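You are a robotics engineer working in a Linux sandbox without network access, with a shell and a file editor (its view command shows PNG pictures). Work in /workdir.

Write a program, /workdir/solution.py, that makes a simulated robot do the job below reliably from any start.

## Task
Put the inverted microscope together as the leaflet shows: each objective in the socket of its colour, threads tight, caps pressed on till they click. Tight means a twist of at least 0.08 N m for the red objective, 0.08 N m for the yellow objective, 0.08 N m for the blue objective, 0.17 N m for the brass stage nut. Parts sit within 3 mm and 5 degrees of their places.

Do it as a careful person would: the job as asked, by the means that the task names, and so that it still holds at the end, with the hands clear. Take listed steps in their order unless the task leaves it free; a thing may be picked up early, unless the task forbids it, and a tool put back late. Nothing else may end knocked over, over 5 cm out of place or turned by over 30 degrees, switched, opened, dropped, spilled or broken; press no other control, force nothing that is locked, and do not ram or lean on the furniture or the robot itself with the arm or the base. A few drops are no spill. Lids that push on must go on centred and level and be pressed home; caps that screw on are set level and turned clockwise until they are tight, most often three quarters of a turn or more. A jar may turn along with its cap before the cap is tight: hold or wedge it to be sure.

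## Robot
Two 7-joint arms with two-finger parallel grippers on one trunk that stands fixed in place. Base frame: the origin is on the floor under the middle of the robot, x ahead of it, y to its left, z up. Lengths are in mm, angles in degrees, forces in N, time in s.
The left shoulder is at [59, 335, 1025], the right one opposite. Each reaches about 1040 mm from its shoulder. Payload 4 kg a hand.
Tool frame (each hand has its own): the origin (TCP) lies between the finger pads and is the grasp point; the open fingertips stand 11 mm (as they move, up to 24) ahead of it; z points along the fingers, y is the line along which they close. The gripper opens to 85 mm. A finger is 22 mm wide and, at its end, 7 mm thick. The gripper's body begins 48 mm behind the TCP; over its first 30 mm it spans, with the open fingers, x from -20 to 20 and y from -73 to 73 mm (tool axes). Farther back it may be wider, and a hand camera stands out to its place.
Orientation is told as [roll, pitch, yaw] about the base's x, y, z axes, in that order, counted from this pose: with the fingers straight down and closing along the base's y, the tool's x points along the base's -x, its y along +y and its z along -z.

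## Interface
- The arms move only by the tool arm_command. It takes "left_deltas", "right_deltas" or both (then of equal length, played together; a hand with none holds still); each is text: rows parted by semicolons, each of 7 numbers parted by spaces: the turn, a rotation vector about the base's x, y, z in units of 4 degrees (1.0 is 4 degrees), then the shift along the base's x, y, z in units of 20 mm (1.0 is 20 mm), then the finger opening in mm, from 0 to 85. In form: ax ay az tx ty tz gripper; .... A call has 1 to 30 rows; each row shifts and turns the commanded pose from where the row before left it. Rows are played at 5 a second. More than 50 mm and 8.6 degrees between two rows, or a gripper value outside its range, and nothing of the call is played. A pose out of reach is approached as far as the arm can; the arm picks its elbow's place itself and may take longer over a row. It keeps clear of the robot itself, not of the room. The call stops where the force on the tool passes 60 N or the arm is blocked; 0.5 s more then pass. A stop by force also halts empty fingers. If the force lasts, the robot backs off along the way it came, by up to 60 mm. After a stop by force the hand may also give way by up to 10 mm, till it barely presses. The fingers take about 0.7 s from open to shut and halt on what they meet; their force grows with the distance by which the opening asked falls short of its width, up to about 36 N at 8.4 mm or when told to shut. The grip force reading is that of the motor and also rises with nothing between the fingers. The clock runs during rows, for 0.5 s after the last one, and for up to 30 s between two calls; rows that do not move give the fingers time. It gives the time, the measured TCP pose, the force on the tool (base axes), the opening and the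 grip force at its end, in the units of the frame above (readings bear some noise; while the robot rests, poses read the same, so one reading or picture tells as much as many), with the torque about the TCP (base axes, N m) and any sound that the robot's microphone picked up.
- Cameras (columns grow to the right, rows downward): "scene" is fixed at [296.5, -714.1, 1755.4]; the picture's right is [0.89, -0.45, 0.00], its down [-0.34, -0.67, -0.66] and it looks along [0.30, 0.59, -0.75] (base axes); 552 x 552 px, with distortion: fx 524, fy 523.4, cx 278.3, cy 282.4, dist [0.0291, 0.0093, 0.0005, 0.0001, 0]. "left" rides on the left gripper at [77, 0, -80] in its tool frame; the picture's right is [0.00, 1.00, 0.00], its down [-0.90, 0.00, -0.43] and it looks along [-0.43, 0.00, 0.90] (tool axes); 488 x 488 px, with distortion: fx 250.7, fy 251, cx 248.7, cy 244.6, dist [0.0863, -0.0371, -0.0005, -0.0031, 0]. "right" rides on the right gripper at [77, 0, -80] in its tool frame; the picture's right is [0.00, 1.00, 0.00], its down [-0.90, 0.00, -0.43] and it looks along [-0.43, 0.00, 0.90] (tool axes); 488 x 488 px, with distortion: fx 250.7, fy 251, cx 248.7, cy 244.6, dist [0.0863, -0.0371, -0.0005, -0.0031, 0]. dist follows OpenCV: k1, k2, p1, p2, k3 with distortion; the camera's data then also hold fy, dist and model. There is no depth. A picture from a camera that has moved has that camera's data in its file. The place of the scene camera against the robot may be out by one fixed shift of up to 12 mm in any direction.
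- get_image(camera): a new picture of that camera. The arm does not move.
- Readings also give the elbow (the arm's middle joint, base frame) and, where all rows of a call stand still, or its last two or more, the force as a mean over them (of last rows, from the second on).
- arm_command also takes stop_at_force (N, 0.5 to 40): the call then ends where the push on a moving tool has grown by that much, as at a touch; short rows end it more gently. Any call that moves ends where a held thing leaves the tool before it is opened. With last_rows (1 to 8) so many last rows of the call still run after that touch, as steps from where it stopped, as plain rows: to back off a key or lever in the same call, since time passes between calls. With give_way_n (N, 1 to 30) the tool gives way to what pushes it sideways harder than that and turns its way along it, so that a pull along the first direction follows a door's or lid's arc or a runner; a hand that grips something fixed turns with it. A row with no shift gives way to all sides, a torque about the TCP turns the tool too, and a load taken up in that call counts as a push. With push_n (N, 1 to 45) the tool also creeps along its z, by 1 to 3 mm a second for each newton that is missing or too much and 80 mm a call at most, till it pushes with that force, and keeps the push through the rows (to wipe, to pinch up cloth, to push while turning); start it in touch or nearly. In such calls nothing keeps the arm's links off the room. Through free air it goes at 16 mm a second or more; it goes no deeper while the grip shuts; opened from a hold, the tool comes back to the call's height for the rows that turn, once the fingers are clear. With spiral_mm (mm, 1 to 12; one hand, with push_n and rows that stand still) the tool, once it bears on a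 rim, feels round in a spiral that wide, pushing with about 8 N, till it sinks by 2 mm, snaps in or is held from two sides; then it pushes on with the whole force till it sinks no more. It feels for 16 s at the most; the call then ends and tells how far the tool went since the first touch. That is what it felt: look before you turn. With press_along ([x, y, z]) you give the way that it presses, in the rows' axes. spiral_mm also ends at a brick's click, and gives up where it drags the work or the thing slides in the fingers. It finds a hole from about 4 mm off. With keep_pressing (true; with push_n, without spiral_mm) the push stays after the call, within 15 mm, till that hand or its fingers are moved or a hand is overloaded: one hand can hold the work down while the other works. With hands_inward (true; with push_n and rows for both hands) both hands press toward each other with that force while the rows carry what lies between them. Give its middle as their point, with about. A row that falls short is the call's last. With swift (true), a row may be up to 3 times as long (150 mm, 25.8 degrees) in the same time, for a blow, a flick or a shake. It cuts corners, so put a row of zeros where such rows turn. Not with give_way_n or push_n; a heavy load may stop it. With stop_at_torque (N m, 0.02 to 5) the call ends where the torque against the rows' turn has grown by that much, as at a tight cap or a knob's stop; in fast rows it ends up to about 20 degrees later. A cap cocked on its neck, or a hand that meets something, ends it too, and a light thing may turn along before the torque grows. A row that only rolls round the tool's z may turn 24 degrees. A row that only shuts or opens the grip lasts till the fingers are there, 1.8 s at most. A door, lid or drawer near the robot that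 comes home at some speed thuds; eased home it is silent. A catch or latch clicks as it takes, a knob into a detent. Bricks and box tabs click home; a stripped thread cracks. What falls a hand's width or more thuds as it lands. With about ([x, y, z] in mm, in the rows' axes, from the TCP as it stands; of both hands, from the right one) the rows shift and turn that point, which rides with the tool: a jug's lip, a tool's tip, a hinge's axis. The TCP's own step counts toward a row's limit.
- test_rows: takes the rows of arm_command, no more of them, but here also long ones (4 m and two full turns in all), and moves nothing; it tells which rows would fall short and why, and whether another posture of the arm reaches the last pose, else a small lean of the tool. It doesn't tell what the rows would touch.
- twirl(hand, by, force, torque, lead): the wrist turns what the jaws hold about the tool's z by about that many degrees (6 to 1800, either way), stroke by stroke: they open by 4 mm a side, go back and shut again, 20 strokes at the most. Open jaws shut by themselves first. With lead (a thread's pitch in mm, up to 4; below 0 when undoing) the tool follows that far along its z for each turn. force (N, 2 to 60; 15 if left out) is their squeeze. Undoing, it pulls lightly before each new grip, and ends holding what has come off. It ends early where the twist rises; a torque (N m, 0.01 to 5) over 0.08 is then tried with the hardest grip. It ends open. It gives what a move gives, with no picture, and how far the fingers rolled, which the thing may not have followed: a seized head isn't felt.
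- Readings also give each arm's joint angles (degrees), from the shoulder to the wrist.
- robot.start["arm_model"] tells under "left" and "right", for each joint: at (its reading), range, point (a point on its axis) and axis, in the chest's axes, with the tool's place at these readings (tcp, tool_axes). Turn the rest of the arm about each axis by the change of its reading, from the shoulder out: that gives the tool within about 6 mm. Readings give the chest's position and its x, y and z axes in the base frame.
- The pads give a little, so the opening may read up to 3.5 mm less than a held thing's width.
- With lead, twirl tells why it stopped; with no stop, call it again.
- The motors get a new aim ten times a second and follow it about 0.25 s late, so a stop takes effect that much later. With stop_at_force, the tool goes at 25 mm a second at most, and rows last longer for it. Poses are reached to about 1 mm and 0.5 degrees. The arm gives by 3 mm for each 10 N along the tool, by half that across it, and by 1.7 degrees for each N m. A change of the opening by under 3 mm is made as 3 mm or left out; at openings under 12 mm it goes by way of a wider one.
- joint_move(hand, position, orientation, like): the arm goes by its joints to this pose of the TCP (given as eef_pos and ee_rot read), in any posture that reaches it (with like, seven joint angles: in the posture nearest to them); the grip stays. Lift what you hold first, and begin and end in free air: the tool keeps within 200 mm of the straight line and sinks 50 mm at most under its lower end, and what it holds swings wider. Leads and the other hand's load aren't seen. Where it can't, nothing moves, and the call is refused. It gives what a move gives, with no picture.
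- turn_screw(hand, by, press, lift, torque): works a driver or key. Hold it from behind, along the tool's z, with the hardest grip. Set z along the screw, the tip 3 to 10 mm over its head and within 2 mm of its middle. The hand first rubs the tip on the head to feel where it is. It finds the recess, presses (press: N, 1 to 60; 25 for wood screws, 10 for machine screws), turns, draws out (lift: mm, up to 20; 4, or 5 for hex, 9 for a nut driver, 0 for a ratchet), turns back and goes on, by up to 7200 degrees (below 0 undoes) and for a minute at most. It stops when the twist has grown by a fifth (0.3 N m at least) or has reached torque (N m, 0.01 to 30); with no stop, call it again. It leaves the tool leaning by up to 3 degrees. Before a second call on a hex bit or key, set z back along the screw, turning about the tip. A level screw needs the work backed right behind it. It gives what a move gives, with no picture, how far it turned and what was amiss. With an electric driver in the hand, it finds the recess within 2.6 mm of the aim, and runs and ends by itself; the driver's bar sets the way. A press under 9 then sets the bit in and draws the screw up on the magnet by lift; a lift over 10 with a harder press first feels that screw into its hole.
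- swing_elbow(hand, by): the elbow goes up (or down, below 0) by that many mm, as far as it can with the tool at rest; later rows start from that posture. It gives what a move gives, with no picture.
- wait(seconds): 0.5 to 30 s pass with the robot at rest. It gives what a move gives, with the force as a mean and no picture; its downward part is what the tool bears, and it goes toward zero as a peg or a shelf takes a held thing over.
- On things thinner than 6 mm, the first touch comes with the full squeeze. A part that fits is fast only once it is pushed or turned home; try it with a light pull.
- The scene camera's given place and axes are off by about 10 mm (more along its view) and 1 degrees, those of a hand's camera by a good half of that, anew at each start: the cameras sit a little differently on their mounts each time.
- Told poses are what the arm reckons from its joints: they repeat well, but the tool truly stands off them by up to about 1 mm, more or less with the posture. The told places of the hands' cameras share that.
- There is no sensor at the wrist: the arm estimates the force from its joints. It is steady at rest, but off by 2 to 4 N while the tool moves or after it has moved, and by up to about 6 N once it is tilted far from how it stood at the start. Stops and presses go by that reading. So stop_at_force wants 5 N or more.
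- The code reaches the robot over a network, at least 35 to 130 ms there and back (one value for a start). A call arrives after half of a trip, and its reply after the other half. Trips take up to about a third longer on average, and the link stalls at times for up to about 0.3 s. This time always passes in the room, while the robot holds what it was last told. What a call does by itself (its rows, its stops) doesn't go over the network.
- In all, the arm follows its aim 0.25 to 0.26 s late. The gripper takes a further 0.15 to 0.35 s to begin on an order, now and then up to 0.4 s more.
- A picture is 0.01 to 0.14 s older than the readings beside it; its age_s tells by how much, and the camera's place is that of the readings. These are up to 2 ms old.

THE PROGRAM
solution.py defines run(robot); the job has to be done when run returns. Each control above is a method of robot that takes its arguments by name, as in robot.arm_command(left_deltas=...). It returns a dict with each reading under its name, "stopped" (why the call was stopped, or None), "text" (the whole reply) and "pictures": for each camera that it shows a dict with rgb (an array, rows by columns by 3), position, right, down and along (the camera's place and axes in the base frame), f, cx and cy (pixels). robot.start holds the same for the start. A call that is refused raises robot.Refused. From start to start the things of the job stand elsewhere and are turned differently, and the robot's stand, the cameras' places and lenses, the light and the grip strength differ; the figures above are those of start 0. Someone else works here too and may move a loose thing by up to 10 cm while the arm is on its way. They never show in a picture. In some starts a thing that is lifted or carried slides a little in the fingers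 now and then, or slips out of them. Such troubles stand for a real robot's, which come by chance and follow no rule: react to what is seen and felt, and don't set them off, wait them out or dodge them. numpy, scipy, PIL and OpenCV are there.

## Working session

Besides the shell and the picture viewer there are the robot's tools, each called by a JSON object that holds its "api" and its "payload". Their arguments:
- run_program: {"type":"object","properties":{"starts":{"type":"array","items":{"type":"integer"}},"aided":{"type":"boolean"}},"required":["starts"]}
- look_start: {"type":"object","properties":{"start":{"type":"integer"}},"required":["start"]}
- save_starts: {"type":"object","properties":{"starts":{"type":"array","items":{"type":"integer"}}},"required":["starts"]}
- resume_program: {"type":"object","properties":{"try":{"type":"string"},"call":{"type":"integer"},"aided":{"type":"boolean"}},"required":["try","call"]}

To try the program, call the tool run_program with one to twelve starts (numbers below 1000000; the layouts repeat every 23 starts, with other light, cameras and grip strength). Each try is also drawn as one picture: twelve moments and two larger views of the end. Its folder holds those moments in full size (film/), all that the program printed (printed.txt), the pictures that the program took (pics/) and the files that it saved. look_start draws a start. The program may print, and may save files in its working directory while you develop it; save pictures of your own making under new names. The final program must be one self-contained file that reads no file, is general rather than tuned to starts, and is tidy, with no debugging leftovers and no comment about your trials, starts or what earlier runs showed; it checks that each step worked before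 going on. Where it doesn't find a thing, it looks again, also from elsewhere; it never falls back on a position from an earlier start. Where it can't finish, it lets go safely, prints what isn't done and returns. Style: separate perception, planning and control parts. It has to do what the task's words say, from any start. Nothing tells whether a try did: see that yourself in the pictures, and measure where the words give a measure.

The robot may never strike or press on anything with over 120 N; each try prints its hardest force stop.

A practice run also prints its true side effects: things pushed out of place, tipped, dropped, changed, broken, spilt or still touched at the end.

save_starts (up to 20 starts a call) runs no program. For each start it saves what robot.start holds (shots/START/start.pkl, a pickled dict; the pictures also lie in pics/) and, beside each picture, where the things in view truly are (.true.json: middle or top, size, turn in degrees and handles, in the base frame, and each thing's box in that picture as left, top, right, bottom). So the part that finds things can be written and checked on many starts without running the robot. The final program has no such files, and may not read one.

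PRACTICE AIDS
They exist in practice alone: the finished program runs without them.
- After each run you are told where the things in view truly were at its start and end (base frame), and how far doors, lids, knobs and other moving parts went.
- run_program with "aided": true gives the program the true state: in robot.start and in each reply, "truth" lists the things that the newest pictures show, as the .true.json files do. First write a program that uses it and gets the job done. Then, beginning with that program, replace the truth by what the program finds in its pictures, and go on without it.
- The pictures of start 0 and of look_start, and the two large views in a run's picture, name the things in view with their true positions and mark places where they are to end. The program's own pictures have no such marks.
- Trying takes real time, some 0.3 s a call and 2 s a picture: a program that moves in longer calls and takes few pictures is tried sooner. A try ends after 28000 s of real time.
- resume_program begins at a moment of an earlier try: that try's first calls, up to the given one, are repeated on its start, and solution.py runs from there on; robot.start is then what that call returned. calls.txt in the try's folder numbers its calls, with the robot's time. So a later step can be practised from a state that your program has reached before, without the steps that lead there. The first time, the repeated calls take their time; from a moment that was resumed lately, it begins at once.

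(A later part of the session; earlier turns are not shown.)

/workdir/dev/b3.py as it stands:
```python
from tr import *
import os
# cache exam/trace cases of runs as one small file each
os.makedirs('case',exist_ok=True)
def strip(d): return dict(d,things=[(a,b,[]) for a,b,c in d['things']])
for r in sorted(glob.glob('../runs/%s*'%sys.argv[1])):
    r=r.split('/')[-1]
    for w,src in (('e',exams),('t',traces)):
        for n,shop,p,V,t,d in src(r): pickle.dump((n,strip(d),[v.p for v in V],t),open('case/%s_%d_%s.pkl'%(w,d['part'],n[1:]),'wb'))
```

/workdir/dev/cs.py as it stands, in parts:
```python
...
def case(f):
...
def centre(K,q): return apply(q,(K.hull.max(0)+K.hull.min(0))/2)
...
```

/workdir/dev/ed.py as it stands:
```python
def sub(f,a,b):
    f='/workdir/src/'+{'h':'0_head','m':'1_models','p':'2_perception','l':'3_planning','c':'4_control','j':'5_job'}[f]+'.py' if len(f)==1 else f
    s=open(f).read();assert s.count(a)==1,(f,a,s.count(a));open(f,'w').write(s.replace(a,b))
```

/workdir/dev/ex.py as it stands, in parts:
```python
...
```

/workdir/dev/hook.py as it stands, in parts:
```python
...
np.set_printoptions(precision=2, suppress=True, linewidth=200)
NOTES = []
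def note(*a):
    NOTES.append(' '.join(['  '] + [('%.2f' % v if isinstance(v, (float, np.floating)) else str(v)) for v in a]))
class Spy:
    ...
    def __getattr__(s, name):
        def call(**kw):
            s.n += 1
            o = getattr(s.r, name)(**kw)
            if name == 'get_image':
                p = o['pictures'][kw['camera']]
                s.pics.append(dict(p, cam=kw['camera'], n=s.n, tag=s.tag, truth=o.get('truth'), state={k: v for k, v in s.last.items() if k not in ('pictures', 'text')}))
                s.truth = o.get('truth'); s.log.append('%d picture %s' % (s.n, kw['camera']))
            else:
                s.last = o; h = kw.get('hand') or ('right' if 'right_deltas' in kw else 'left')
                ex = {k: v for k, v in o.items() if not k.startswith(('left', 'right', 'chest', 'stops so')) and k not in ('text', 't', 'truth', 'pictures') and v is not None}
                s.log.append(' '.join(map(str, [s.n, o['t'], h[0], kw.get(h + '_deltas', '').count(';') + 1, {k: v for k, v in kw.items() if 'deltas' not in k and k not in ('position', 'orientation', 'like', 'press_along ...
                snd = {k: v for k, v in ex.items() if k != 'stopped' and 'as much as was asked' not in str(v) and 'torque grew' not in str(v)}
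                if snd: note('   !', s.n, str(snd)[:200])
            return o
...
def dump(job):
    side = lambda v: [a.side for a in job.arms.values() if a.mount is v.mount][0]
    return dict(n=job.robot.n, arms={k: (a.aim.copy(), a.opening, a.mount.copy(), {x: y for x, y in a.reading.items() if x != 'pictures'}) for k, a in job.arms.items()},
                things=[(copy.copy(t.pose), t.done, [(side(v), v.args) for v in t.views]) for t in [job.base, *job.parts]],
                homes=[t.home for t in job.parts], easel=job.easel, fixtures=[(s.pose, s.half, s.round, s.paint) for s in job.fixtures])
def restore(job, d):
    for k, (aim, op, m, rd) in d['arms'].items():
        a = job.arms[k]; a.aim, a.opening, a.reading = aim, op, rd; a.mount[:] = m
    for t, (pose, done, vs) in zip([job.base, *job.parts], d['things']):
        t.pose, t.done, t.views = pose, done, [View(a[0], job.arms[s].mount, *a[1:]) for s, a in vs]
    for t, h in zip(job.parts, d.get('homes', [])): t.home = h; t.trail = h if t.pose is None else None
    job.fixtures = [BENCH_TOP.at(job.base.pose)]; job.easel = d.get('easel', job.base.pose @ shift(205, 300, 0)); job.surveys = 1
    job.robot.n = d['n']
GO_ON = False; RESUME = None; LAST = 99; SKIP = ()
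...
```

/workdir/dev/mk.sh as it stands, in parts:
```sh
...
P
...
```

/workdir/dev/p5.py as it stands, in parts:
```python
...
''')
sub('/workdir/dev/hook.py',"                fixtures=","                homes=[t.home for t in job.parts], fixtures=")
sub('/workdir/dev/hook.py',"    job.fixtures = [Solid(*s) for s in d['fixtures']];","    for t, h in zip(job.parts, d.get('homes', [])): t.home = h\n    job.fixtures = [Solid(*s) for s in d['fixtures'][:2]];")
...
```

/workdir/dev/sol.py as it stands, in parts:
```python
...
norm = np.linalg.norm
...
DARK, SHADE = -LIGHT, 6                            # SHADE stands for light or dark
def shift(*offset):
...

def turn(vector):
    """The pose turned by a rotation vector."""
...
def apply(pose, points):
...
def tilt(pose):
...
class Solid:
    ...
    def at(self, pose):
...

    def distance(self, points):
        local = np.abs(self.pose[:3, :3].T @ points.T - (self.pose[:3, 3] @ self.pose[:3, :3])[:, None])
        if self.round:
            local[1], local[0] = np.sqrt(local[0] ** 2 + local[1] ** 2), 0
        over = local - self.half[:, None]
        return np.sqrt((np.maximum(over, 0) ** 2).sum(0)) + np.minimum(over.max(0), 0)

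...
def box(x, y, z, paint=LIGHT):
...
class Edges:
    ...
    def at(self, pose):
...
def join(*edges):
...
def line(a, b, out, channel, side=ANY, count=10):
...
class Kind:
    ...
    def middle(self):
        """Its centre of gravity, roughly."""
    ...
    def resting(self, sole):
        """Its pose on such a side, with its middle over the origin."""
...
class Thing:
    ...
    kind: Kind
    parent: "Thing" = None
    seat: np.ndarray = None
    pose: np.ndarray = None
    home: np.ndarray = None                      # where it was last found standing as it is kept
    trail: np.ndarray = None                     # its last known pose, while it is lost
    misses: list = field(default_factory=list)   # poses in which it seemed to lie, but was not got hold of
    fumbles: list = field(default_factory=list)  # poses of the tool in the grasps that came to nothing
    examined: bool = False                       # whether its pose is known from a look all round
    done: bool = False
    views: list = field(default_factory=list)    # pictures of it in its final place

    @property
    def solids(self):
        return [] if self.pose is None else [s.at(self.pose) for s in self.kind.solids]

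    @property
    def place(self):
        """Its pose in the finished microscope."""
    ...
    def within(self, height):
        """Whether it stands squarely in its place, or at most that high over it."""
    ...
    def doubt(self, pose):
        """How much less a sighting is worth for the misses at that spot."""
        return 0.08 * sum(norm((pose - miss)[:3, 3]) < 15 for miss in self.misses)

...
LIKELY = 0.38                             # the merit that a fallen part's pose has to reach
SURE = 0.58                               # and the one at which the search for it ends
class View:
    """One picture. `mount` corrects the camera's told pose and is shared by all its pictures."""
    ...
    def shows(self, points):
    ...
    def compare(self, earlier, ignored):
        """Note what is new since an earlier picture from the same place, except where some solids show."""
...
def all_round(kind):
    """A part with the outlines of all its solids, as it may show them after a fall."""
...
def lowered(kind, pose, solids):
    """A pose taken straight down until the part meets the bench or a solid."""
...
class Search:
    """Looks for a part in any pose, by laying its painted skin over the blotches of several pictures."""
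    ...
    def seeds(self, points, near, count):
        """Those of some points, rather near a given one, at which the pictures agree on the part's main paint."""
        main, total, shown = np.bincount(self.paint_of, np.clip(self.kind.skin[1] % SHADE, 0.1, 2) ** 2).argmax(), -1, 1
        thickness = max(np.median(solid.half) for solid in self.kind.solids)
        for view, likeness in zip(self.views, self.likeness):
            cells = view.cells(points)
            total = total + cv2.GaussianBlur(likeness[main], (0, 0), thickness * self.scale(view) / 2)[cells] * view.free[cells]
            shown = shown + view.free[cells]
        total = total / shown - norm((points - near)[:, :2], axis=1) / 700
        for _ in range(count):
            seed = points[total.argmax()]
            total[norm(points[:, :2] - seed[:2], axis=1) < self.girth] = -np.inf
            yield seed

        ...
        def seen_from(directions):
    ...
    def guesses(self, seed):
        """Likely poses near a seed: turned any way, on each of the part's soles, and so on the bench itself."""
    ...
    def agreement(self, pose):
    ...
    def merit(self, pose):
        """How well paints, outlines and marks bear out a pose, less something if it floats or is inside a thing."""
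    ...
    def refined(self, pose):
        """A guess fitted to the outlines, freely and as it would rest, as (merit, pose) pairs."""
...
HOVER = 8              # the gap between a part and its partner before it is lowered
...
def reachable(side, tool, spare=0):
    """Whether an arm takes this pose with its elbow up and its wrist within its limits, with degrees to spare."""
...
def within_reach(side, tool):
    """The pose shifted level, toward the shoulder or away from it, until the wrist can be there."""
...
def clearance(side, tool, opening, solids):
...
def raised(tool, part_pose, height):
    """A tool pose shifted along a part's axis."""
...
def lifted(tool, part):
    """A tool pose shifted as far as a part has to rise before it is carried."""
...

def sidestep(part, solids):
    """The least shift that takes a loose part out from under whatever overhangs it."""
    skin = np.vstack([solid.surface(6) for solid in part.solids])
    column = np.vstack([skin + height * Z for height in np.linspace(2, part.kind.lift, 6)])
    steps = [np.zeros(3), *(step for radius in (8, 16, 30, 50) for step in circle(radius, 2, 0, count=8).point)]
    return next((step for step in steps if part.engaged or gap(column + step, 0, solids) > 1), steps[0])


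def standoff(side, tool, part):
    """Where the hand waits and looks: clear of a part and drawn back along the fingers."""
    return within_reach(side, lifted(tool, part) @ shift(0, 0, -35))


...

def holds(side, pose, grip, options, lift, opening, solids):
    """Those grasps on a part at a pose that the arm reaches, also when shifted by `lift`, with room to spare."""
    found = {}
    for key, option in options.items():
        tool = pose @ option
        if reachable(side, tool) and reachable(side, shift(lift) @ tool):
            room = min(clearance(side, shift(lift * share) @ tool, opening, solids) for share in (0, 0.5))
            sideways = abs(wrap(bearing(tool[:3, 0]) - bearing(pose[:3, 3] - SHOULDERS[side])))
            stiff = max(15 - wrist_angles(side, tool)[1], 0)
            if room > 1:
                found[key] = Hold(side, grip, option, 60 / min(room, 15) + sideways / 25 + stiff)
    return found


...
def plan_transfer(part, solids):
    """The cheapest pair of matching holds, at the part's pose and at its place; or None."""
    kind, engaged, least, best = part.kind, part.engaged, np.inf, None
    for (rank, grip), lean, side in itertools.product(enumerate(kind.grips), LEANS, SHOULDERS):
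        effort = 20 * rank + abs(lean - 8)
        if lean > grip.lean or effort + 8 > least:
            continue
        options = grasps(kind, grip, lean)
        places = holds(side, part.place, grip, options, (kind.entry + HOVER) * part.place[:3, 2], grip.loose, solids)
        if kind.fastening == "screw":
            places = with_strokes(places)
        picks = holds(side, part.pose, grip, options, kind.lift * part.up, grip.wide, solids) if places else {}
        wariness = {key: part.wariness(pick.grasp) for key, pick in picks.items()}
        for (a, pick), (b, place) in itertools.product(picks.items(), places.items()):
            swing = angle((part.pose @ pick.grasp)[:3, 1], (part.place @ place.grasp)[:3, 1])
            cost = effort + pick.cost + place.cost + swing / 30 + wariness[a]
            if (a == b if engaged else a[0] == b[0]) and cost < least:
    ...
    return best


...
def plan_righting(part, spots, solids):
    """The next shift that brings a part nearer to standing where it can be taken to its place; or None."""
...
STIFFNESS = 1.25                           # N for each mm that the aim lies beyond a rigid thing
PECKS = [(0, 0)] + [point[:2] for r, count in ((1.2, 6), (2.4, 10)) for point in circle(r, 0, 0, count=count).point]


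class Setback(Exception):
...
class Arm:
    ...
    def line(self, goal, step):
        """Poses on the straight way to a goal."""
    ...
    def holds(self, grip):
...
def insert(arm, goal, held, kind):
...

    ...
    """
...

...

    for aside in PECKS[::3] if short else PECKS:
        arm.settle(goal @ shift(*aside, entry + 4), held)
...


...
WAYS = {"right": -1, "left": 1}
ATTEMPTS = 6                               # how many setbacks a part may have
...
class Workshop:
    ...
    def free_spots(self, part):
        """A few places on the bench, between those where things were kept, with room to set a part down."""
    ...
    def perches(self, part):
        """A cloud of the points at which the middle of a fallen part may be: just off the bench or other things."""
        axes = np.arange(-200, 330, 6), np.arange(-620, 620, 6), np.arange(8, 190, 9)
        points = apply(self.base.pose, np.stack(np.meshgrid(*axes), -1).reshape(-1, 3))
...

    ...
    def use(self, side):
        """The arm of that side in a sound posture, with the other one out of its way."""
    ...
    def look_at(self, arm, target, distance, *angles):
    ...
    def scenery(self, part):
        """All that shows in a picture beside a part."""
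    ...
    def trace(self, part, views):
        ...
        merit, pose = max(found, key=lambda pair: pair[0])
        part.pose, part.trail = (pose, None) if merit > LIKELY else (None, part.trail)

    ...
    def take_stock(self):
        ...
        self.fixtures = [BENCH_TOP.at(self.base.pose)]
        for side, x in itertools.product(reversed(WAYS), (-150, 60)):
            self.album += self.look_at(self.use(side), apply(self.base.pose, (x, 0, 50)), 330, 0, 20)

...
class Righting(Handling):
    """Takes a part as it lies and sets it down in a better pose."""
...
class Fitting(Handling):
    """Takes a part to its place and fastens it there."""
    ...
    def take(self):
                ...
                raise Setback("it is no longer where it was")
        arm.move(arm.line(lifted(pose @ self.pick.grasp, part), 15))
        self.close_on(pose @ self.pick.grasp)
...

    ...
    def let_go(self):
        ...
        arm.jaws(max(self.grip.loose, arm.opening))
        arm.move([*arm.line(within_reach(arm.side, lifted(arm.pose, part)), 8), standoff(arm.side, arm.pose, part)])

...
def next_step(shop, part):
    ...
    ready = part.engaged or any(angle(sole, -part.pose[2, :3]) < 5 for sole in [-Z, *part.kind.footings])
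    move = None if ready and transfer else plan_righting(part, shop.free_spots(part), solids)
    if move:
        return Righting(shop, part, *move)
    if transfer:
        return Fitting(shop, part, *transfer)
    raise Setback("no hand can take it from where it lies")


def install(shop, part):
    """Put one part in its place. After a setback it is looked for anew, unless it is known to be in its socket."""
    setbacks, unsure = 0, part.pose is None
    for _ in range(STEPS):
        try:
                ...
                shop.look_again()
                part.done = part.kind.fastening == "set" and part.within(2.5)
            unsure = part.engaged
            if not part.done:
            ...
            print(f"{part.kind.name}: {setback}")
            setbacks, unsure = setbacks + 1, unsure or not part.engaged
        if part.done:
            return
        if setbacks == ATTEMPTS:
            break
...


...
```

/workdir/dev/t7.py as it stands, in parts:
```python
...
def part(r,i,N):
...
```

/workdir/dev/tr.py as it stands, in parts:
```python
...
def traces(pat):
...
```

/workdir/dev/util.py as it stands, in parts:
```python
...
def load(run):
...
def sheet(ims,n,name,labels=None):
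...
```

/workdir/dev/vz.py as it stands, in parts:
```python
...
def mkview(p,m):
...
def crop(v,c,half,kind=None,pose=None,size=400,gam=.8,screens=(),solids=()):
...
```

View /workdir/v/a.png

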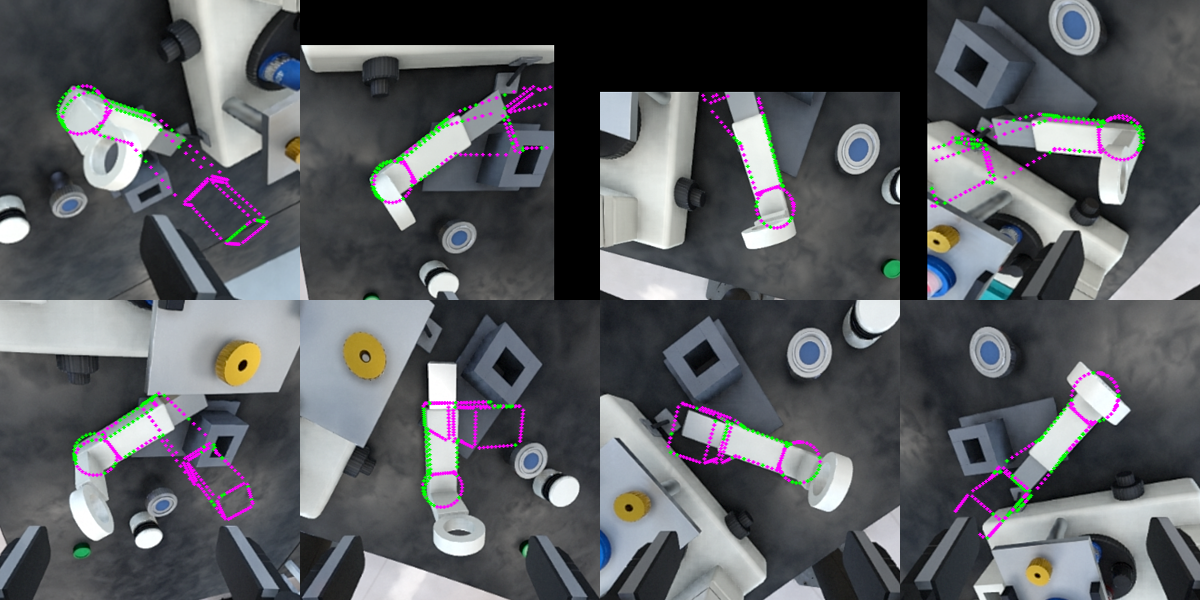

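```bash
cd /workdir/dev && python - <<'E'
from cs import *
n,shop,p,V,t,d=case('28.2:1601');K=p.kind
print(K.middle,np.array(K.soles).round(),t)
s=Search(K,V,shop.scenery(p))
sole=np.array([15-K.middle[0],0,0])
best=[]
for h in range(0,360,10):
    q=turn(h*Z)@K.resting(sole);q=shift(np.array(t['centre'])-centre(K,q))@q
    best.append((s.agreement(q),q))
a,q=max(best,key=lambda b:b[0]);print(a,[ (round(m,2),round(s.agreement(r),2)) for m,r in s.refined(q)], 'wrong',s.agreement(d['pose']),s.merit(d['pose']))
for K in {p.kind for p in shop.parts}: print(K.name,np.array(K.soles).round().tolist())
E
```

```text
[-25.02   0.   123.89] [[-50.   0. -36.]
 [-50. -11. -35.]
 [-50.  11. -35.]
 [  0.  -0.  55.]
 [  2. -23.   0.]
 [  2.  23.   0.]
 [ 40.   0.   0.]] {'name': 'lamp pillar', 'centre': [676.0, 41.0, 977.0], 'size': [56.0, 144.0, 179.0], 'yaw': 133.0, 'tilt': 93, 'foot_top_z': [900.0, 1054.0]}
0.14437923433173155 [(np.float64(0.19), np.float64(0.15)), (np.float64(0.31), np.float64(0.15)), (np.float64(0.45), np.float64(0.2))] wrong 0.41047017330520597 0.28362883993488824
blue dish ring [[26.0, 0.0, 0.0], [-26.0, 0.0, 0.0], [0.0, 0.0, -9.0], [0.0, 0.0, 7.0]]
lamp pillar [[-50.0, 0.0, -36.0], [-50.0, -11.0, -35.0], [-50.0, 11.0, -35.0], [0.0, -0.0, 55.0], [2.0, -23.0, 0.0], [2.0, 23.0, 0.0], [40.0, 0.0, 0.0]]
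blue objective [[12.0, 0.0, 0.0], [-12.0, 0.0, 0.0], [0.0, 0.0, -23.0], [0.0, 0.0, 25.0]]
red cap [[15.0, 0.0, 0.0], [-15.0, 0.0, 0.0], [0.0, 0.0, -7.0], [0.0, 0.0, 7.0]]
green filter [[16.0, 0.0, 0.0], [-16.0, 0.0, 0.0], [0.0, 0.0, -6.0], [0.0, 0.0, 6.0]]
black socket stopper [[11.0, 0.0, 0.0], [-11.0, 0.0, 0.0], [9.0, 0.0, -9.0], [-9.0, 0.0, -9.0], [0.0, 0.0, -11.0], [0.0, 0.0, 8.0]]
red objective [[12.0, 0.0, -0.0], [-12.0, 0.0, -0.0], [11.0, 0.0, -12.0], [-11.0, 0.0, -12.0], [10.0, 0.0, 14.0], [-10.0, 0.0, 14.0], [0.0, 0.0, -15.0], [0.0, 0.0, 17.0]]
brass stage nut [[12.0, 0.0, 0.0], [-12.0, 0.0, 0.0], [8.0, 0.0, -9.0], [-8.0, 0.0, -9.0], [0.0, 0.0, -9.0], [0.0, 0.0, 7.0]]
condenser [[23.0, 0.0, -5.0], [-23.0, 0.0, -5.0], [0.0, 0.0, -32.0], [0.0, 0.0, 24.0]]
grey eyecup [[17.0, 0.0, 0.0], [-17.0, 0.0, 0.0], [0.0, 0.0, -7.0], [0.0, 0.0, 7.0]]
pink culture dish [[18.0, 0.0, 0.0], [-18.0, 0.0, 0.0], [0.0, 0.0, -6.0], [0.0, 0.0, 6.0]]
binocular head [[-29.0, -0.0, -14.0], [-36.0, 0.0, 43.0], [-0.0, -48.0, -0.0], [0.0, 0.0, -31.0], [0.0, 48.0, -0.0], [9.0, -47.0, 25.0], [9.0, 47.0, 25.0], [12.0, 0.0, 37.0], [35.0, -0.0, -0.0]]
eyepiece [[15.0, 0.0, 0.0], [-15.0, 0.0, 0.0], [0.0, 0.0, -28.0], [0.0, 0.0, 23.0]]
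lamp house [[25.0, 0.0, 0.0], [-25.0, 0.0, 0.0], [0.0, 0.0, -23.0], [0.0, 0.0, 23.0]]
yellow objective [[12.0, 0.0, 0.0], [-12.0, 0.0, 0.0], [0.0, 0.0, -20.0], [0.0, 0.0, 22.0]]
stage plate [[-55.0, -0.0, -0.0], [0.0, -92.0, 0.0], [-0.0, -0.0, -5.0], [0.0, 0.0, 16.0], [-0.0, 92.0, 0.0], [55.0, 0.0, 0.0]]
```

```bash
cd /workdir/dev && cp -r ../src ../src_bak5 && cat > /tmp/e1.py <<'E'
from ed import sub
sub('m','[box((-12, 12), (-16, 16), (0, 50), DARK), box((-15, 15)','[box((-12, 12), (-16, 16), (0, 50), SHADE), box((-15, 15)')
E
PYTHONPATH=. python /tmp/e1.py; ./mk.sh; cat > b6.py <<'E'
from cs import *
import sol
# b6.py CASE... : list the guesses of one search by agreement and merit
for a in sys.argv[1:]:
    n,shop,p,V,t,d=case(a);K=p.kind;s=Search(K,V,shop.scenery(p));t0=time.time()
    G=list(s.guesses(np.array(t['centre'])+[15,-15,-20]));t1=time.time()
    R=[(s.agreement(g),*max(s.refined(g),key=lambda r:r[0])) for g in G];R.sort(key=lambda r:-r[0])
    print(n,t['tilt'],'%.0f+%.0fs'%(t1-t0,time.time()-t1),' '.join('%d/%d%s'%(100*a,100*m,'*'*int(norm(centre(K,q)-t['centre'])<8 and abs(tilt(q)-t['tilt'])<10)) for a,m,q in R[:16]),flush=True)
E
(python b6.py 28.2:1601 28.2:1536 24.35:1938 24.35:1949 24.23:2196 > /tmp/a1 &  python b6.py 24.38:1703 24.38:1714 24.37:1476 24.25:1544 18.16 > /tmp/a2; wait); cat /tmp/a1 /tmp/a2; grep -h -A60 "^== 15" ../runs/02[2678]*/notes.txt | awk '/^== 15/{printf "| "} /^== 16/{s=1} /^== 15/{s=0} !s&&/insert/{printf "%d ",$2}'
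```

```text
-rw-r--r-- 1 agent agent 111117 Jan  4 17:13 solution.py
28.2:1601 93 2+17s 55/58* 54/27 53/26 52/24 52/58* 52/23 52/24 52/59* 51/25 50/26 45/28 44/20 43/29 42/15 41/11 39/10
28.2:1536 93 2+14s 50/8 46/25 45/25 45/20 40/23 35/8 34/0 33/5 32/22 31/14 30/14 29/9 29/15 29/18 29/18 29/13
| 0 | 0 | 0 | 0 | 0 | 0 | 0 | 48 48 48 0 | 0 | 0 | 0 | 46 0 | 0 | 0 | 0 | 0 | 0 | 45 5 | 0 | 0 | 0 | 0 | | 44 | 0 | 0 Traceback (most recent call last):
  File "/workdir/dev/b6.py", line 6, in <module>
    G=list(s.guesses(np.array(t['centre'])+[15,-15,-20]));t1=time.time()
                              ~^^^^^^^^^^
TypeError: 'NoneType' object is not subscriptable
Traceback (most recent call last):
  File "/workdir/dev/b6.py", line 6, in <module>
    G=list(s.guesses(np.array(t['centre'])+[15,-15,-20]));t1=time.time()
                              ~^^^^^^^^^^
TypeError: 'NoneType' object is not subscriptable
```

```bash
cd /workdir/dev && cat > /tmp/e1.py <<'E'
from ed import sub
sub('p','0.1 + 1.8 * seen_from(Z), 1)','self.kind.pallor + 1.8 * seen_from(Z), 1)')
sub('m','''    two_faced: bool = False ''','''    pallor: float = 0.1      # how surely its light faces still look light in the shade
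    two_faced: bool = False ''')
sub('m','''    symmetry=1, entry=50,
''','''    pallor=1, symmetry=1, entry=50,
''')
E
PYTHONPATH=. python /tmp/e1.py; ./mk.sh; sed -i 's/^    G=list/    if t is None: continue\n    G=list/' b6.py
(python b6.py 28.2:1601 28.2:1536 24.35:1938 24.35:1949 24.35:2013 24.23:2196 24.23:2303 > /tmp/a1 &  python b6.py 24.38:1703 24.38:1714 24.38:1834 24.38:1963 24.37:1476 24.25:1544 18.16 > /tmp/a2; wait); cat /tmp/a1 /tmp/a2
```

```text
-rw-r--r-- 1 agent agent 111228 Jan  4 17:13 solution.py
28.2:1601 93 5+16s 61/62* 60/62* 60/62* 54/21 53/31 47/25 46/27 44/21 44/23 44/-13 43/20 42/19 39/0 37/-19 34/10 34/22
28.2:1536 93 2+14s 52/58* 52/57* 52/57* 44/31* 39/27 38/27 36/0 35/17 31/19 29/-13 28/0 27/6 26/-21 24/-11 24/15 24/16
18.16 1 5+7s 56/83* 54/66 54/66 54/66 52/72 52/82* 50/71 50/83* 50/82* 50/81* 47/83* 45/15 38/26* 38/7 35/-8 29/-4
```

```bash
cd /workdir/dev && cat > b7.py <<'E'
from cs import *
# b7.py OUT name... : overlay exam result on cached cases (no truth needed)
ims=[];L=[]
for a in sys.argv[2:]:
    n,shop,p,V,t,d=case(a);K=p.kind;q=p.pose
    s=Search(K,V,shop.scenery(p))
    for _ in range(3):
        mm,q=s.best(apply(q,K.middle),q)
        if mm>SURE: break
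    v=max(V,key=lambda v:v.shows(apply(q,K.hull)).mean())
    ims.append(crop(v,apply(q,K.middle),norm(np.ptp(K.hull,axis=0))*.6,all_round(K),q,size=220,gam=.75,screens=s.known));L.append('%s m%.2f'%(n[3:],mm))
sheet(ims,6,sys.argv[1],L)
E
(python b7.py a 24.35:1938 24.35:1949 24.35:2013 24.23:2196 24.23:2239 24.23:2303 &  python b7.py b 24.38:1703 24.38:1834 24.38:1963 24.37:1476 24.25:1544 24.25:1592; wait); python -c "
import cv2,numpy as np
cv2.imwrite('../v/a.png',np.vstack([cv2.imread('../v/%s.png'%k) for k in 'ab']))"
```

```text
(no output)
```

View /workdir/v/a.png

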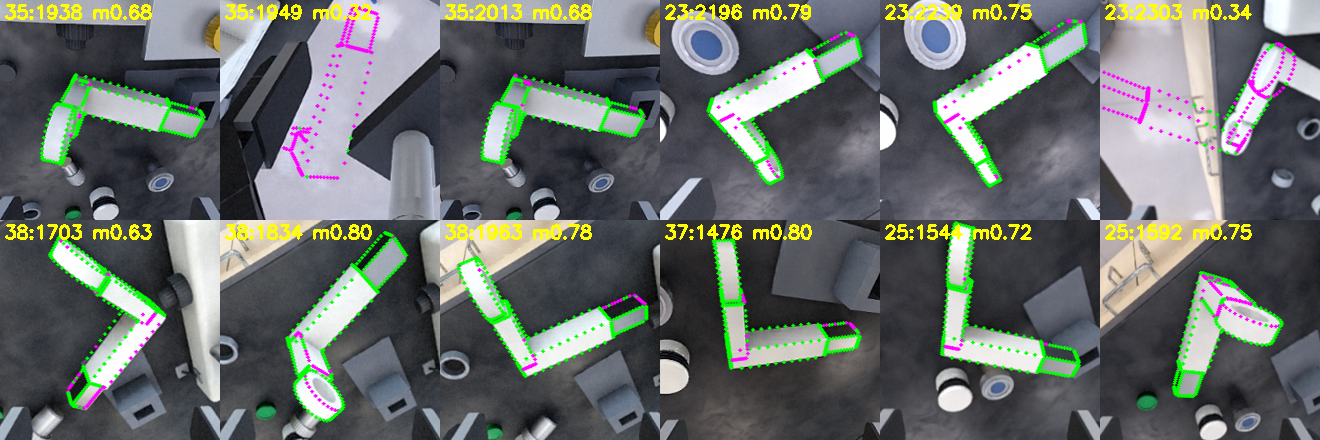

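```bash
cd /workdir/dev && cat > /tmp/e1.py <<'E'
from ed import sub
# progressive bar
sub('m','''    examined: bool = False  ''','''    setbacks: int = 0
    examined: bool = False  ''')
sub('j','''        part.pose, part.trail = (pose, None) if merit > LIKELY else (None, part.trail)''',
'''        bar = LIKELY - 0.05 * np.clip(part.setbacks - 1, 0, 3)
        part.pose, part.trail = (pose, None) if merit > bar else (None, part.trail)''')
sub('j','''    setbacks, unsure = 0, part.pose is None
''','''    unsure = part.pose is None
''')
sub('j','''            setbacks, unsure = setbacks + 1, unsure or not part.engaged
''','''            part.setbacks += 1
            unsure = unsure or not part.engaged
''')
sub('j','if setbacks == ATTEMPTS','if part.setbacks == ATTEMPTS')
sub('m','''        return 0.08 * sum(norm((pose - miss)[:3, 3]) < 15 for miss in self.misses)''','''        return 0.06 * sum(norm((pose - miss)[:3, 3]) < 15 for miss in self.misses)''')
sub('j','''                part.done = part.kind.fastening == "set" and part.within(2.5)
''','''                if part.kind.fastening == "set" and part.within(2.5):
                    part.pose, part.done = part.place, True
''')
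# tight spots
sub('h','''    def distance(self, points):''','''    def shrunk(self, by):
        return replace(self, half=np.maximum(self.half - by, 1))

    def distance(self, points):''')
sub('j','''    move = None if ready and transfer else plan_righting(part, shop.free_spots(part), solids)
    if move:
        return Righting(shop, part, *move)
    if transfer:
        return Fitting(shop, part, *transfer)
    raise''','''    for daring in (0, 3, 6):                 # in a tight spot the fingers have to brush past things
        move = not (ready and transfer) and plan_righting(part, shop.free_spots(part), [s.shrunk(daring) for s in solids])
        if move:
            return Righting(shop, part, *move)
        if transfer:
            return Fitting(shop, part, *transfer)
    raise''')
# wider search
sub('j','np.arange(-620, 620, 6)','np.arange(-950, 950, 6)')
sub('j','''        for side, x in itertools.product(reversed(WAYS), (-150, 60)):
            self.album += self.look_at(self.use(side), apply(self.base.pose, (x, 0, 50)), 330, 0, 20)''',
'''        for side, (x, y) in itertools.product(reversed(WAYS), ((-150, 0), (60, 0), (0, 560), (0, 700))):
            self.album += self.look_at(self.use(side), apply(self.base.pose, (x, y * WAYS[side], 50)), 330, 0, 20)''')
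sub('p','''norm((points - near)[:, :2], axis=1) / 700''','''0.3 * np.tanh(norm((points - near)[:, :2], axis=1) / 220)''')
# approach along the axis of a lying part
sub('l','''def sidestep(part, solids):''','''def slid_off(tool, part):
    """A tool pose shifted until the open fingers are off a part: along its own axis if it lies."""
    return lifted(tool, part) if tilt(part.pose) < 60 else raised(tool, part.pose, part.kind.lift / 2)


def sidestep(part, solids):''')
sub('l','return within_reach(side, lifted(tool, part) @ shift(0, 0, -35))','return within_reach(side, slid_off(tool, part) @ shift(0, 0, -35))')
sub('j','arm.move(arm.line(lifted(pose @ self.pick.grasp, part), 15))','arm.move(arm.line(slid_off(pose @ self.pick.grasp, part), 15))')
sub('j','within_reach(arm.side, lifted(arm.pose, part)), 8), standoff','within_reach(arm.side, slid_off(arm.pose, part)), 8), standoff')
sub('l','''def holds(side, pose, grip, options, lift, opening, solids):
    """Those grasps on a part at a pose that the arm reaches, also when shifted by `lift`, with room to spare."""
    found = {}
    for key, option in options.items():
        tool = pose @ option
        if reachable(side, tool) and reachable(side, shift(lift) @ tool):
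            room = min(clearance(side, shift(lift * share) @ tool, opening, solids) for share in (0, 0.5))
''','''def holds(side, pose, grip, options, ways, opening, solids):
    """Those grasps on a part at a pose that the arm reaches, also when shifted in some ways, with room to spare."""
    found, ways = {}, np.unique([np.zeros(3), *ways], axis=0)
    for key, option in options.items():
        tool = pose @ option
        if all(reachable(side, shift(way) @ tool) for way in ways):
            room = min(clearance(side, shift(way / 2) @ tool, opening, solids) for way in ways)
''')
sub('l','''    kind, engaged, least, best = part.kind, part.engaged, np.inf, None
''','''    kind, engaged, least, best = part.kind, part.engaged, np.inf, None
    way_in = (kind.entry + HOVER) * part.place[:3, 2]
    ways_out = [move(np.eye(4), part)[:3, 3] for move in (lifted, slid_off)]
''')
sub('l','options, (kind.entry + HOVER) * part.place[:3, 2], grip.loose','options, [way_in], grip.loose')
sub('l','options, kind.lift * part.up, grip.wide','options, ways_out, grip.wide')
sub('c','''count=count).point]
''','''count=count).point]
SWINGS = [(way * x, 0) for x in (3.8, 5.2, 6.6, 8) for way in (1, -1)]    # of a long part about the pads
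''')
sub('c','PECKS[::3] if short else PECKS:','PECKS[::3] if short else PECKS + SWINGS:')
# hook
f='/workdir/dev/hook.py'
sub(f,'''            s.n += 1
''','''            s.n += 1
            if time.time() - T00 > LIMIT: print('TIME LIMIT'); raise Enough
''')
sub(f,'NOTES = []\n','NOTES = []; T00 = time.time(); LIMIT = 4200\n')
sub(f,'homes=[t.home for t in job.parts],','album=[(side(v), v.args) for v in job.album], homes=[t.home for t in job.parts],')
sub(f,"    job.robot.n = d['n']","    job.album = [View(a[0], job.arms[s].mount, *a[1:]) for s, a in d.get('album', [])]\n    job.robot.n = d['n']")
sub('/workdir/dev/b3.py',"def strip(d): return dict(d,","def strip(d,w): return dict(d,album=d.get('album',[]) if w=='t' else [],")
sub('/workdir/dev/b3.py',"strip(d),","strip(d,w),")
E
PYTHONPATH=. python /tmp/e1.py; ./mk.sh
cat > b8.py <<'E'
from tr import *
from cs import centre
# b8.py RUNPAT : seeds benchmark with change detection, straight from the runs
for n,shop,p,V,t,d in traces(sys.argv[1]):
    K=p.kind
    if t is None or p.pose is not None or t['centre'][2]<890: continue
    album=shop.album
    if not album:
        P=pickle.load(open('../runs/%s/all.pkl'%n.split(':')[0].replace('.','_start'),'rb'))[0];m={h:a.mount for h,a in shop.arms.items()}
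        album=[mkview(q,m) for q in P if q['tag']==''][-12:]
    ign=[s.at(q) for o in shop.parts for q in (o.home,o.pose) if q is not None for s in o.kind.solids]
    for v in V:
        for e in album:
            if norm((e.tool-v.tool)[:3,3])<4: v.compare(e,ign)
    t0=time.time();s=Search(K,V,shop.scenery(p));below=apply(lowered(K,p.trail,s.known),K.middle);e=[norm(q-t['centre']) for q in s.seeds(shop.perches(p),below,6)]
    k=[j for j,x in enumerate(e) if x<max(s.girth*.7,18)]
    print(n[4:],d['part'],k[0] if k else 'X','d%d'%norm((below-t['centre'])[:2]),'%ds'%(time.time()-t0),end=' | ',flush=True)
E
(python b8.py '028_start[012]' > /tmp/a1 & python b8.py '028_start[345]*' > /tmp/a2; wait); cat /tmp/a1 /tmp/a2
```

```text
-rw-r--r-- 1 agent agent 112377 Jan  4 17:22 solution.py
0:188 2 0 d0 5s | 0:897 18 X d651 4s | 0:984 18 X d651 4s | 0:1071 18 X d651 4s | 0:1158 18 X d651 4s | 1:425 7 0 d1 4s | 1:565 9 5 d265 5s | 1:576 13 X d0 3s | 1:587 17 0 d31 1s | 1:609 11 X d73 1s | 1:796 11 0 d2 2s | 1:884 11 0 d51 2s | 2:215 3 0 d86 2s | 2:269 3 0 d1 1s | 2:334 3 0 d1 2s | 2:553 5 0 d38 1s | 2:613 5 0 d1 1s | 2:939 9 2 d319 2s | 2:994 13 X d0 1s | 2:1006 10 X d150 1s | 2:1039 11 X d179 2s | 2:1185 11 0 d2 1s | 2:1264 10 0 d536 1s | 2:1319 11 0 d2 2s | 2:1504 15 0 d111 2s | 2:1591 15 0 d111 2s | 2:1679 15 0 d111 2s | 2:1754 15 0 d111 2s | 3:132 1 0 d27 5s | 3:186 1 0 d0 3s | 3:251 1 0 d0 4s | 3:305 1 0 d0 3s | 3:521 1 0 d2 3s | 3:618 1 0 d1 3s | 4:640 6 0 d47 4s | 4:800 12 0 d2 3s | 59:112 0 0 d352 3s | 
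```

```bash
cd /workdir/dev && ./mk.sh - - "$(cat wild.py)
SKIP=range(15);LAST=15;POOL=[15];PHASES=(.2,.7,.1);LIMIT=2000"
```

```text
-rw-r--r-- 1 agent agent 113758 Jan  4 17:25 solution.py
```

{"api": "run_program", "payload": {"starts": [5,6,7,8,9,10], "aided": true}}

```text
start 5: the program ran to its end; ended at 837 s after 340 calls; force stops 0; side effects: none; picture: runs/029_start5/film.png
truly, at the start (base frame, mm): stage plate middle [596.0, 350.0, 925.0], turned -84.0 degrees; blue dish ring middle [683.0, 567.0, 908.0], turned -71.0 degrees; pink culture dish middle [707.0, 388.0, 906.0], turned -66.0 degrees; binocular head middle [585.0, -47.0, 941.0], turned -89.0 degrees; eyepiece middle [692.0, -200.0, 926.0], turned -77.0 degrees; eyepiece middle [637.0, -212.0, 926.0], turned -65.0 degrees; lamp pillar middle [729.0, -21.0, 994.0], turned -74.0 degrees; condenser middle [714.0, -123.0, 928.0], turned -99.0 degrees; green filter middle [676.0, -318.0, 906.0], turned -100.0 degrees; red objective middle [486.0, 357.0, 923.0], turned -85.0 degrees; yellow objective middle [490.0, 307.0, 927.0], turned -85.0 degrees; blue objective middle [481.0, 406.0, 931.0], turned -85.0 degrees; black socket stopper middle [494.0, 257.0, 916.0], turned -85.0 degrees; brass stage nut middle [461.0, 572.0, 908.0], turned -89.0 degrees; brass stage nut middle [585.0, 571.0, 908.0], turned -77.0 degrees; grey eyecup middle [575.0, -220.0, 908.0], turned -79.0 degrees
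truly, at the end (base frame, mm): stage plate middle [596.0, 350.0, 925.0], turned -84.0 degrees; blue dish ring middle [683.0, 567.0, 908.0], turned -71.0 degrees; pink culture dish middle [707.0, 388.0, 906.0], turned -66.0 degrees; binocular head middle [585.0, -47.0, 941.0], turned -89.0 degrees; eyepiece middle [692.0, -200.0, 926.0], turned -77.0 degrees; eyepiece middle [637.0, -212.0, 926.0], turned -65.0 degrees; lamp pillar middle [720.0, 168.0, 1054.0], turned -83.0 degrees; condenser middle [714.0, -123.0, 928.0], turned -99.0 degrees; green filter middle [676.0, -318.0, 906.0], turned -100.0 degrees; red objective middle [486.0, 357.0, 923.0], turned -85.0 degrees; yellow objective middle [490.0, 307.0, 927.0], turned -85.0 degrees; blue objective middle [481.0, 406.0, 931.0], turned -85.0 degrees; black socket stopper middle [494.0, 257.0, 916.0], turned -85.0 degrees; brass stage nut middle [461.0, 572.0, 908.0], turned -89.0 degrees; brass stage nut middle [585.0, 571.0, 908.0], turned -77.0 degrees; grey eyecup middle [575.0, -220.0, 908.0], turned -79.0 degrees
drops [15]
lamp pillar: dropped on purpose
lamp pillar: it met nothing where its seat should be

start 6: the program ran to its end; ended at 583 s after 212 calls; force stops 0; side effects: none; picture: runs/029_start6/film.png
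truly, at the start (base frame, mm): stage plate middle [596.0, 386.0, 925.0], turned -86.0 degrees; blue dish ring middle [585.0, 561.0, 908.0], turned -60.0 degrees; pink culture dish middle [684.0, 527.0, 906.0], turned -73.0 degrees; binocular head middle [530.0, -29.0, 941.0], turned -83.0 degrees; eyepiece middle [599.0, -125.0, 926.0], turned -104.0 degrees; eyepiece middle [598.0, -203.0, 926.0], turned -102.0 degrees; lamp pillar middle [697.0, -34.0, 994.0], turned -80.0 degrees; condenser middle [746.0, -127.0, 928.0], turned -116.0 degrees; green filter middle [644.0, -308.0, 906.0], turned -83.0 degrees; red objective middle [488.0, 397.0, 923.0], turned -80.0 degrees; yellow objective middle [497.0, 348.0, 927.0], turned -80.0 degrees; blue objective middle [480.0, 447.0, 931.0], turned -80.0 degrees; black socket stopper middle [506.0, 299.0, 916.0], turned -80.0 degrees; brass stage nut middle [565.0, 645.0, 908.0], turned -58.0 degrees; brass stage nut middle [462.0, 562.0, 908.0], turned -96.0 degrees; grey eyecup middle [521.0, -210.0, 908.0], turned -69.0 degrees
truly, at the end (base frame, mm): stage plate middle [596.0, 386.0, 925.0], turned -86.0 degrees; blue dish ring middle [585.0, 561.0, 908.0], turned -60.0 degrees; pink culture dish middle [684.0, 527.0, 906.0], turned -73.0 degrees; binocular head middle [530.0, -34.0, 941.0], turned -79.0 degrees; eyepiece middle [599.0, -125.0, 926.0], turned -104.0 degrees; eyepiece middle [598.0, -203.0, 926.0], turned -102.0 degrees; lamp pillar middle [709.0, 178.0, 1054.0], turned -84.0 degrees; condenser middle [746.0, -127.0, 928.0], turned -116.0 degrees; green filter middle [644.0, -308.0, 906.0], turned -83.0 degrees; red objective middle [488.0, 397.0, 923.0], turned -80.0 degrees; yellow objective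 middle [497.0, 348.0, 927.0], turned -80.0 degrees; blue objective middle [480.0, 447.0, 931.0], turned -80.0 degrees; black socket stopper middle [506.0, 299.0, 916.0], turned -80.0 degrees; brass stage nut middle [565.0, 645.0, 908.0], turned -58.0 degrees; brass stage nut middle [436.0, 528.0, 908.0], turned -84.0 degrees; grey eyecup middle [521.0, -210.0, 908.0], turned -69.0 degrees
drops [15]
lamp pillar: dropped on purpose

start 7: the program ran to its end; ended at 281 s after 120 calls; force stops 0; side effects: none; picture: runs/029_start7/film.png
truly, at the start (base frame, mm): stage plate middle [631.0, 387.0, 925.0], turned -88.0 degrees; blue dish ring middle [733.0, 556.0, 908.0], turned -117.0 degrees; pink culture dish middle [722.0, 479.0, 906.0], turned -78.0 degrees; binocular head middle [555.0, -26.0, 941.0], turned -113.0 degrees; eyepiece middle [625.0, -135.0, 926.0], turned -81.0 degrees; eyepiece middle [626.0, -209.0, 926.0], turned -96.0 degrees; lamp pillar middle [718.0, -42.0, 994.0], turned -83.0 degrees; condenser middle [758.0, -146.0, 928.0], turned -95.0 degrees; green filter middle [667.0, -290.0, 906.0], turned -123.0 degrees; red objective middle [518.0, 357.0, 923.0], turned -98.0 degrees; yellow objective middle [512.0, 307.0, 927.0], turned -98.0 degrees; blue objective middle [525.0, 406.0, 931.0], turned -98.0 degrees; black socket stopper middle [505.0, 258.0, 916.0], turned -98.0 degrees; brass stage nut middle [452.0, 559.0, 908.0], turned -77.0 degrees; brass stage nut middle [573.0, 538.0, 908.0], turned -96.0 degrees; grey eyecup middle [554.0, -236.0, 908.0], turned -81.0 degrees
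truly, at the end (base frame, mm): stage plate middle [631.0, 387.0, 925.0], turned -88.0 degrees; blue dish ring middle [733.0, 556.0, 908.0], turned -117.0 degrees; pink culture dish middle [722.0, 479.0, 906.0], turned -78.0 degrees; binocular head middle [555.0, -26.0, 941.0], turned -113.0 degrees; eyepiece middle [625.0, -135.0, 926.0], turned -81.0 degrees; eyepiece middle [626.0, -209.0, 926.0], turned -96.0 degrees; lamp pillar middle [718.0, 150.0, 1054.0], turned -86.0 degrees; condenser middle [758.0, -146.0, 928.0], turned -95.0 degrees; green filter middle [667.0, -290.0, 906.0], turned -123.0 degrees; red objective middle [518.0, 357.0, 923.0], turned -98.0 degrees; yellow objective middle [512.0, 307.0, 927.0], turned -98.0 degrees; blue objective middle [525.0, 406.0, 931.0], turned -98.0 degrees; black socket stopper middle [505.0, 258.0, 916.0], turned -98.0 degrees; brass stage nut middle [452.0, 559.0, 908.0], turned -77.0 degrees; brass stage nut middle [573.0, 538.0, 908.0], turned -96.0 degrees; grey eyecup middle [554.0, -236.0, 908.0], turned -81.0 degrees
drops [15]
lamp pillar: dropped on purpose

start 8: the program ran to its end; ended at 640 s after 247 calls; force stops 0; side effects: none; picture: runs/029_start8/film.png
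truly, at the start (base frame, mm): stage plate middle [634.0, 309.0, 925.0], turned -92.0 degrees; blue dish ring middle [657.0, 484.0, 908.0], turned -98.0 degrees; pink culture dish middle [738.0, 348.0, 906.0], turned -63.0 degrees; binocular head middle [527.0, -56.0, 941.0], turned -82.0 degrees; eyepiece middle [556.0, -150.0, 926.0], turned -77.0 degrees; eyepiece middle [581.0, -260.0, 926.0], turned -70.0 degrees; lamp pillar middle [765.0, -120.0, 994.0], turned -96.0 degrees; condenser middle [622.0, -146.0, 928.0], turned -81.0 degrees; green filter middle [652.0, -386.0, 906.0], turned -102.0 degrees; red objective middle [532.0, 350.0, 923.0], turned -89.0 degrees; yellow objective middle [533.0, 300.0, 927.0], turned -89.0 degrees; blue objective middle [531.0, 400.0, 931.0], turned -89.0 degrees; black socket stopper middle [534.0, 250.0, 916.0], turned -89.0 degrees; brass stage nut middle [522.0, 463.0, 908.0], turned -94.0 degrees; brass stage nut middle [546.0, 523.0, 908.0], turned -90.0 degrees; grey eyecup middle [522.0, -280.0, 908.0], turned -82.0 degrees
truly, at the end (base frame, mm): stage plate middle [634.0, 309.0, 925.0], turned -92.0 degrees; blue dish ring middle [657.0, 484.0, 908.0], turned -98.0 degrees; pink culture dish middle [738.0, 348.0, 906.0], turned -63.0 degrees; binocular head middle [505.0, -53.0, 941.0], turned -89.0 degrees; eyepiece middle [514.0, -149.0, 916.0], turned -93.0 degrees; eyepiece middle [581.0, -260.0, 926.0], turned -70.0 degrees; lamp pillar middle [726.0, 92.0, 1054.0], turned -89.0 degrees; condenser middle [622.0, -153.0, 928.0], turned -84.0 degrees; green filter middle [652.0, -386.0, 906.0], turned -102.0 degrees; yellow objective middle [533.0, 300.0, 927.0], turned -89.0 degrees; blue objective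 middle [531.0, 400.0, 931.0], turned -89.0 degrees; black socket stopper middle [534.0, 250.0, 916.0], turned -89.0 degrees; brass stage nut middle [522.0, 463.0, 908.0], turned -94.0 degrees; brass stage nut middle [546.0, 523.0, 908.0], turned -90.0 degrees; grey eyecup middle [522.0, -280.0, 908.0], turned -82.0 degrees; grey eyecup middle [617.0, -329.0, 908.0], turned -78.0 degrees
drops [15]
lamp pillar: dropped on purpose

start 9: the simulator could not run this start; take another

start 10: the program ran to its end; ended at 805 s after 296 calls; force stops 0; side effects: none; picture: runs/029_start10/film.png
truly, at the start (base frame, mm): stage plate middle [581.0, 460.0, 925.0], turned -79.0 degrees; blue dish ring middle [626.0, 617.0, 908.0], turned -93.0 degrees; pink culture dish middle [686.0, 501.0, 906.0], turned -115.0 degrees; binocular head middle [586.0, 37.0, 941.0], turned -95.0 degrees; eyepiece middle [597.0, -56.0, 926.0], turned -90.0 degrees; eyepiece middle [672.0, -93.0, 926.0], turned -103.0 degrees; lamp pillar middle [736.0, 58.0, 994.0], turned -87.0 degrees; condenser middle [765.0, -75.0, 928.0], turned -100.0 degrees; green filter middle [608.0, -123.0, 906.0], turned -107.0 degrees; red objective middle [437.0, 459.0, 923.0], turned -83.0 degrees; yellow objective middle [444.0, 409.0, 927.0], turned -83.0 degrees; blue objective middle [431.0, 509.0, 931.0], turned -83.0 degrees; black socket stopper middle [450.0, 360.0, 916.0], turned -83.0 degrees; brass stage nut middle [402.0, 590.0, 908.0], turned -68.0 degrees; brass stage nut middle [516.0, 621.0, 908.0], turned -47.0 degrees; grey eyecup middle [551.0, -161.0, 908.0], turned -81.0 degrees
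truly, at the end (base frame, mm): stage plate middle [581.0, 460.0, 925.0], turned -79.0 degrees; blue dish ring middle [626.0, 617.0, 908.0], turned -93.0 degrees; pink culture dish middle [686.0, 501.0, 906.0], turned -115.0 degrees; binocular head middle [580.0, 26.0, 941.0], turned -85.0 degrees; eyepiece middle [597.0, -56.0, 926.0], turned -90.0 degrees; eyepiece middle [672.0, -93.0, 926.0], turned -103.0 degrees; lamp pillar middle [701.0, 233.0, 1054.0], turned -81.0 degrees; condenser middle [765.0, -75.0, 928.0], turned -100.0 degrees; green filter middle [608.0, -123.0, 906.0], turned -107.0 degrees; red objective middle [437.0, 459.0, 923.0], turned -83.0 degrees; yellow objective middle [444.0, 409.0, 927.0], turned -83.0 degrees; blue objective middle [431.0, 509.0, 931.0], turned -83.0 degrees; black socket stopper middle [450.0, 360.0, 916.0], turned -83.0 degrees; brass stage nut middle [402.0, 590.0, 908.0], turned -68.0 degrees; brass stage nut middle [516.0, 621.0, 908.0], turned -47.0 degrees; grey eyecup middle [551.0, -161.0, 908.0], turned -81.0 degrees
drops [15]
lamp pillar: dropped on purpose
```

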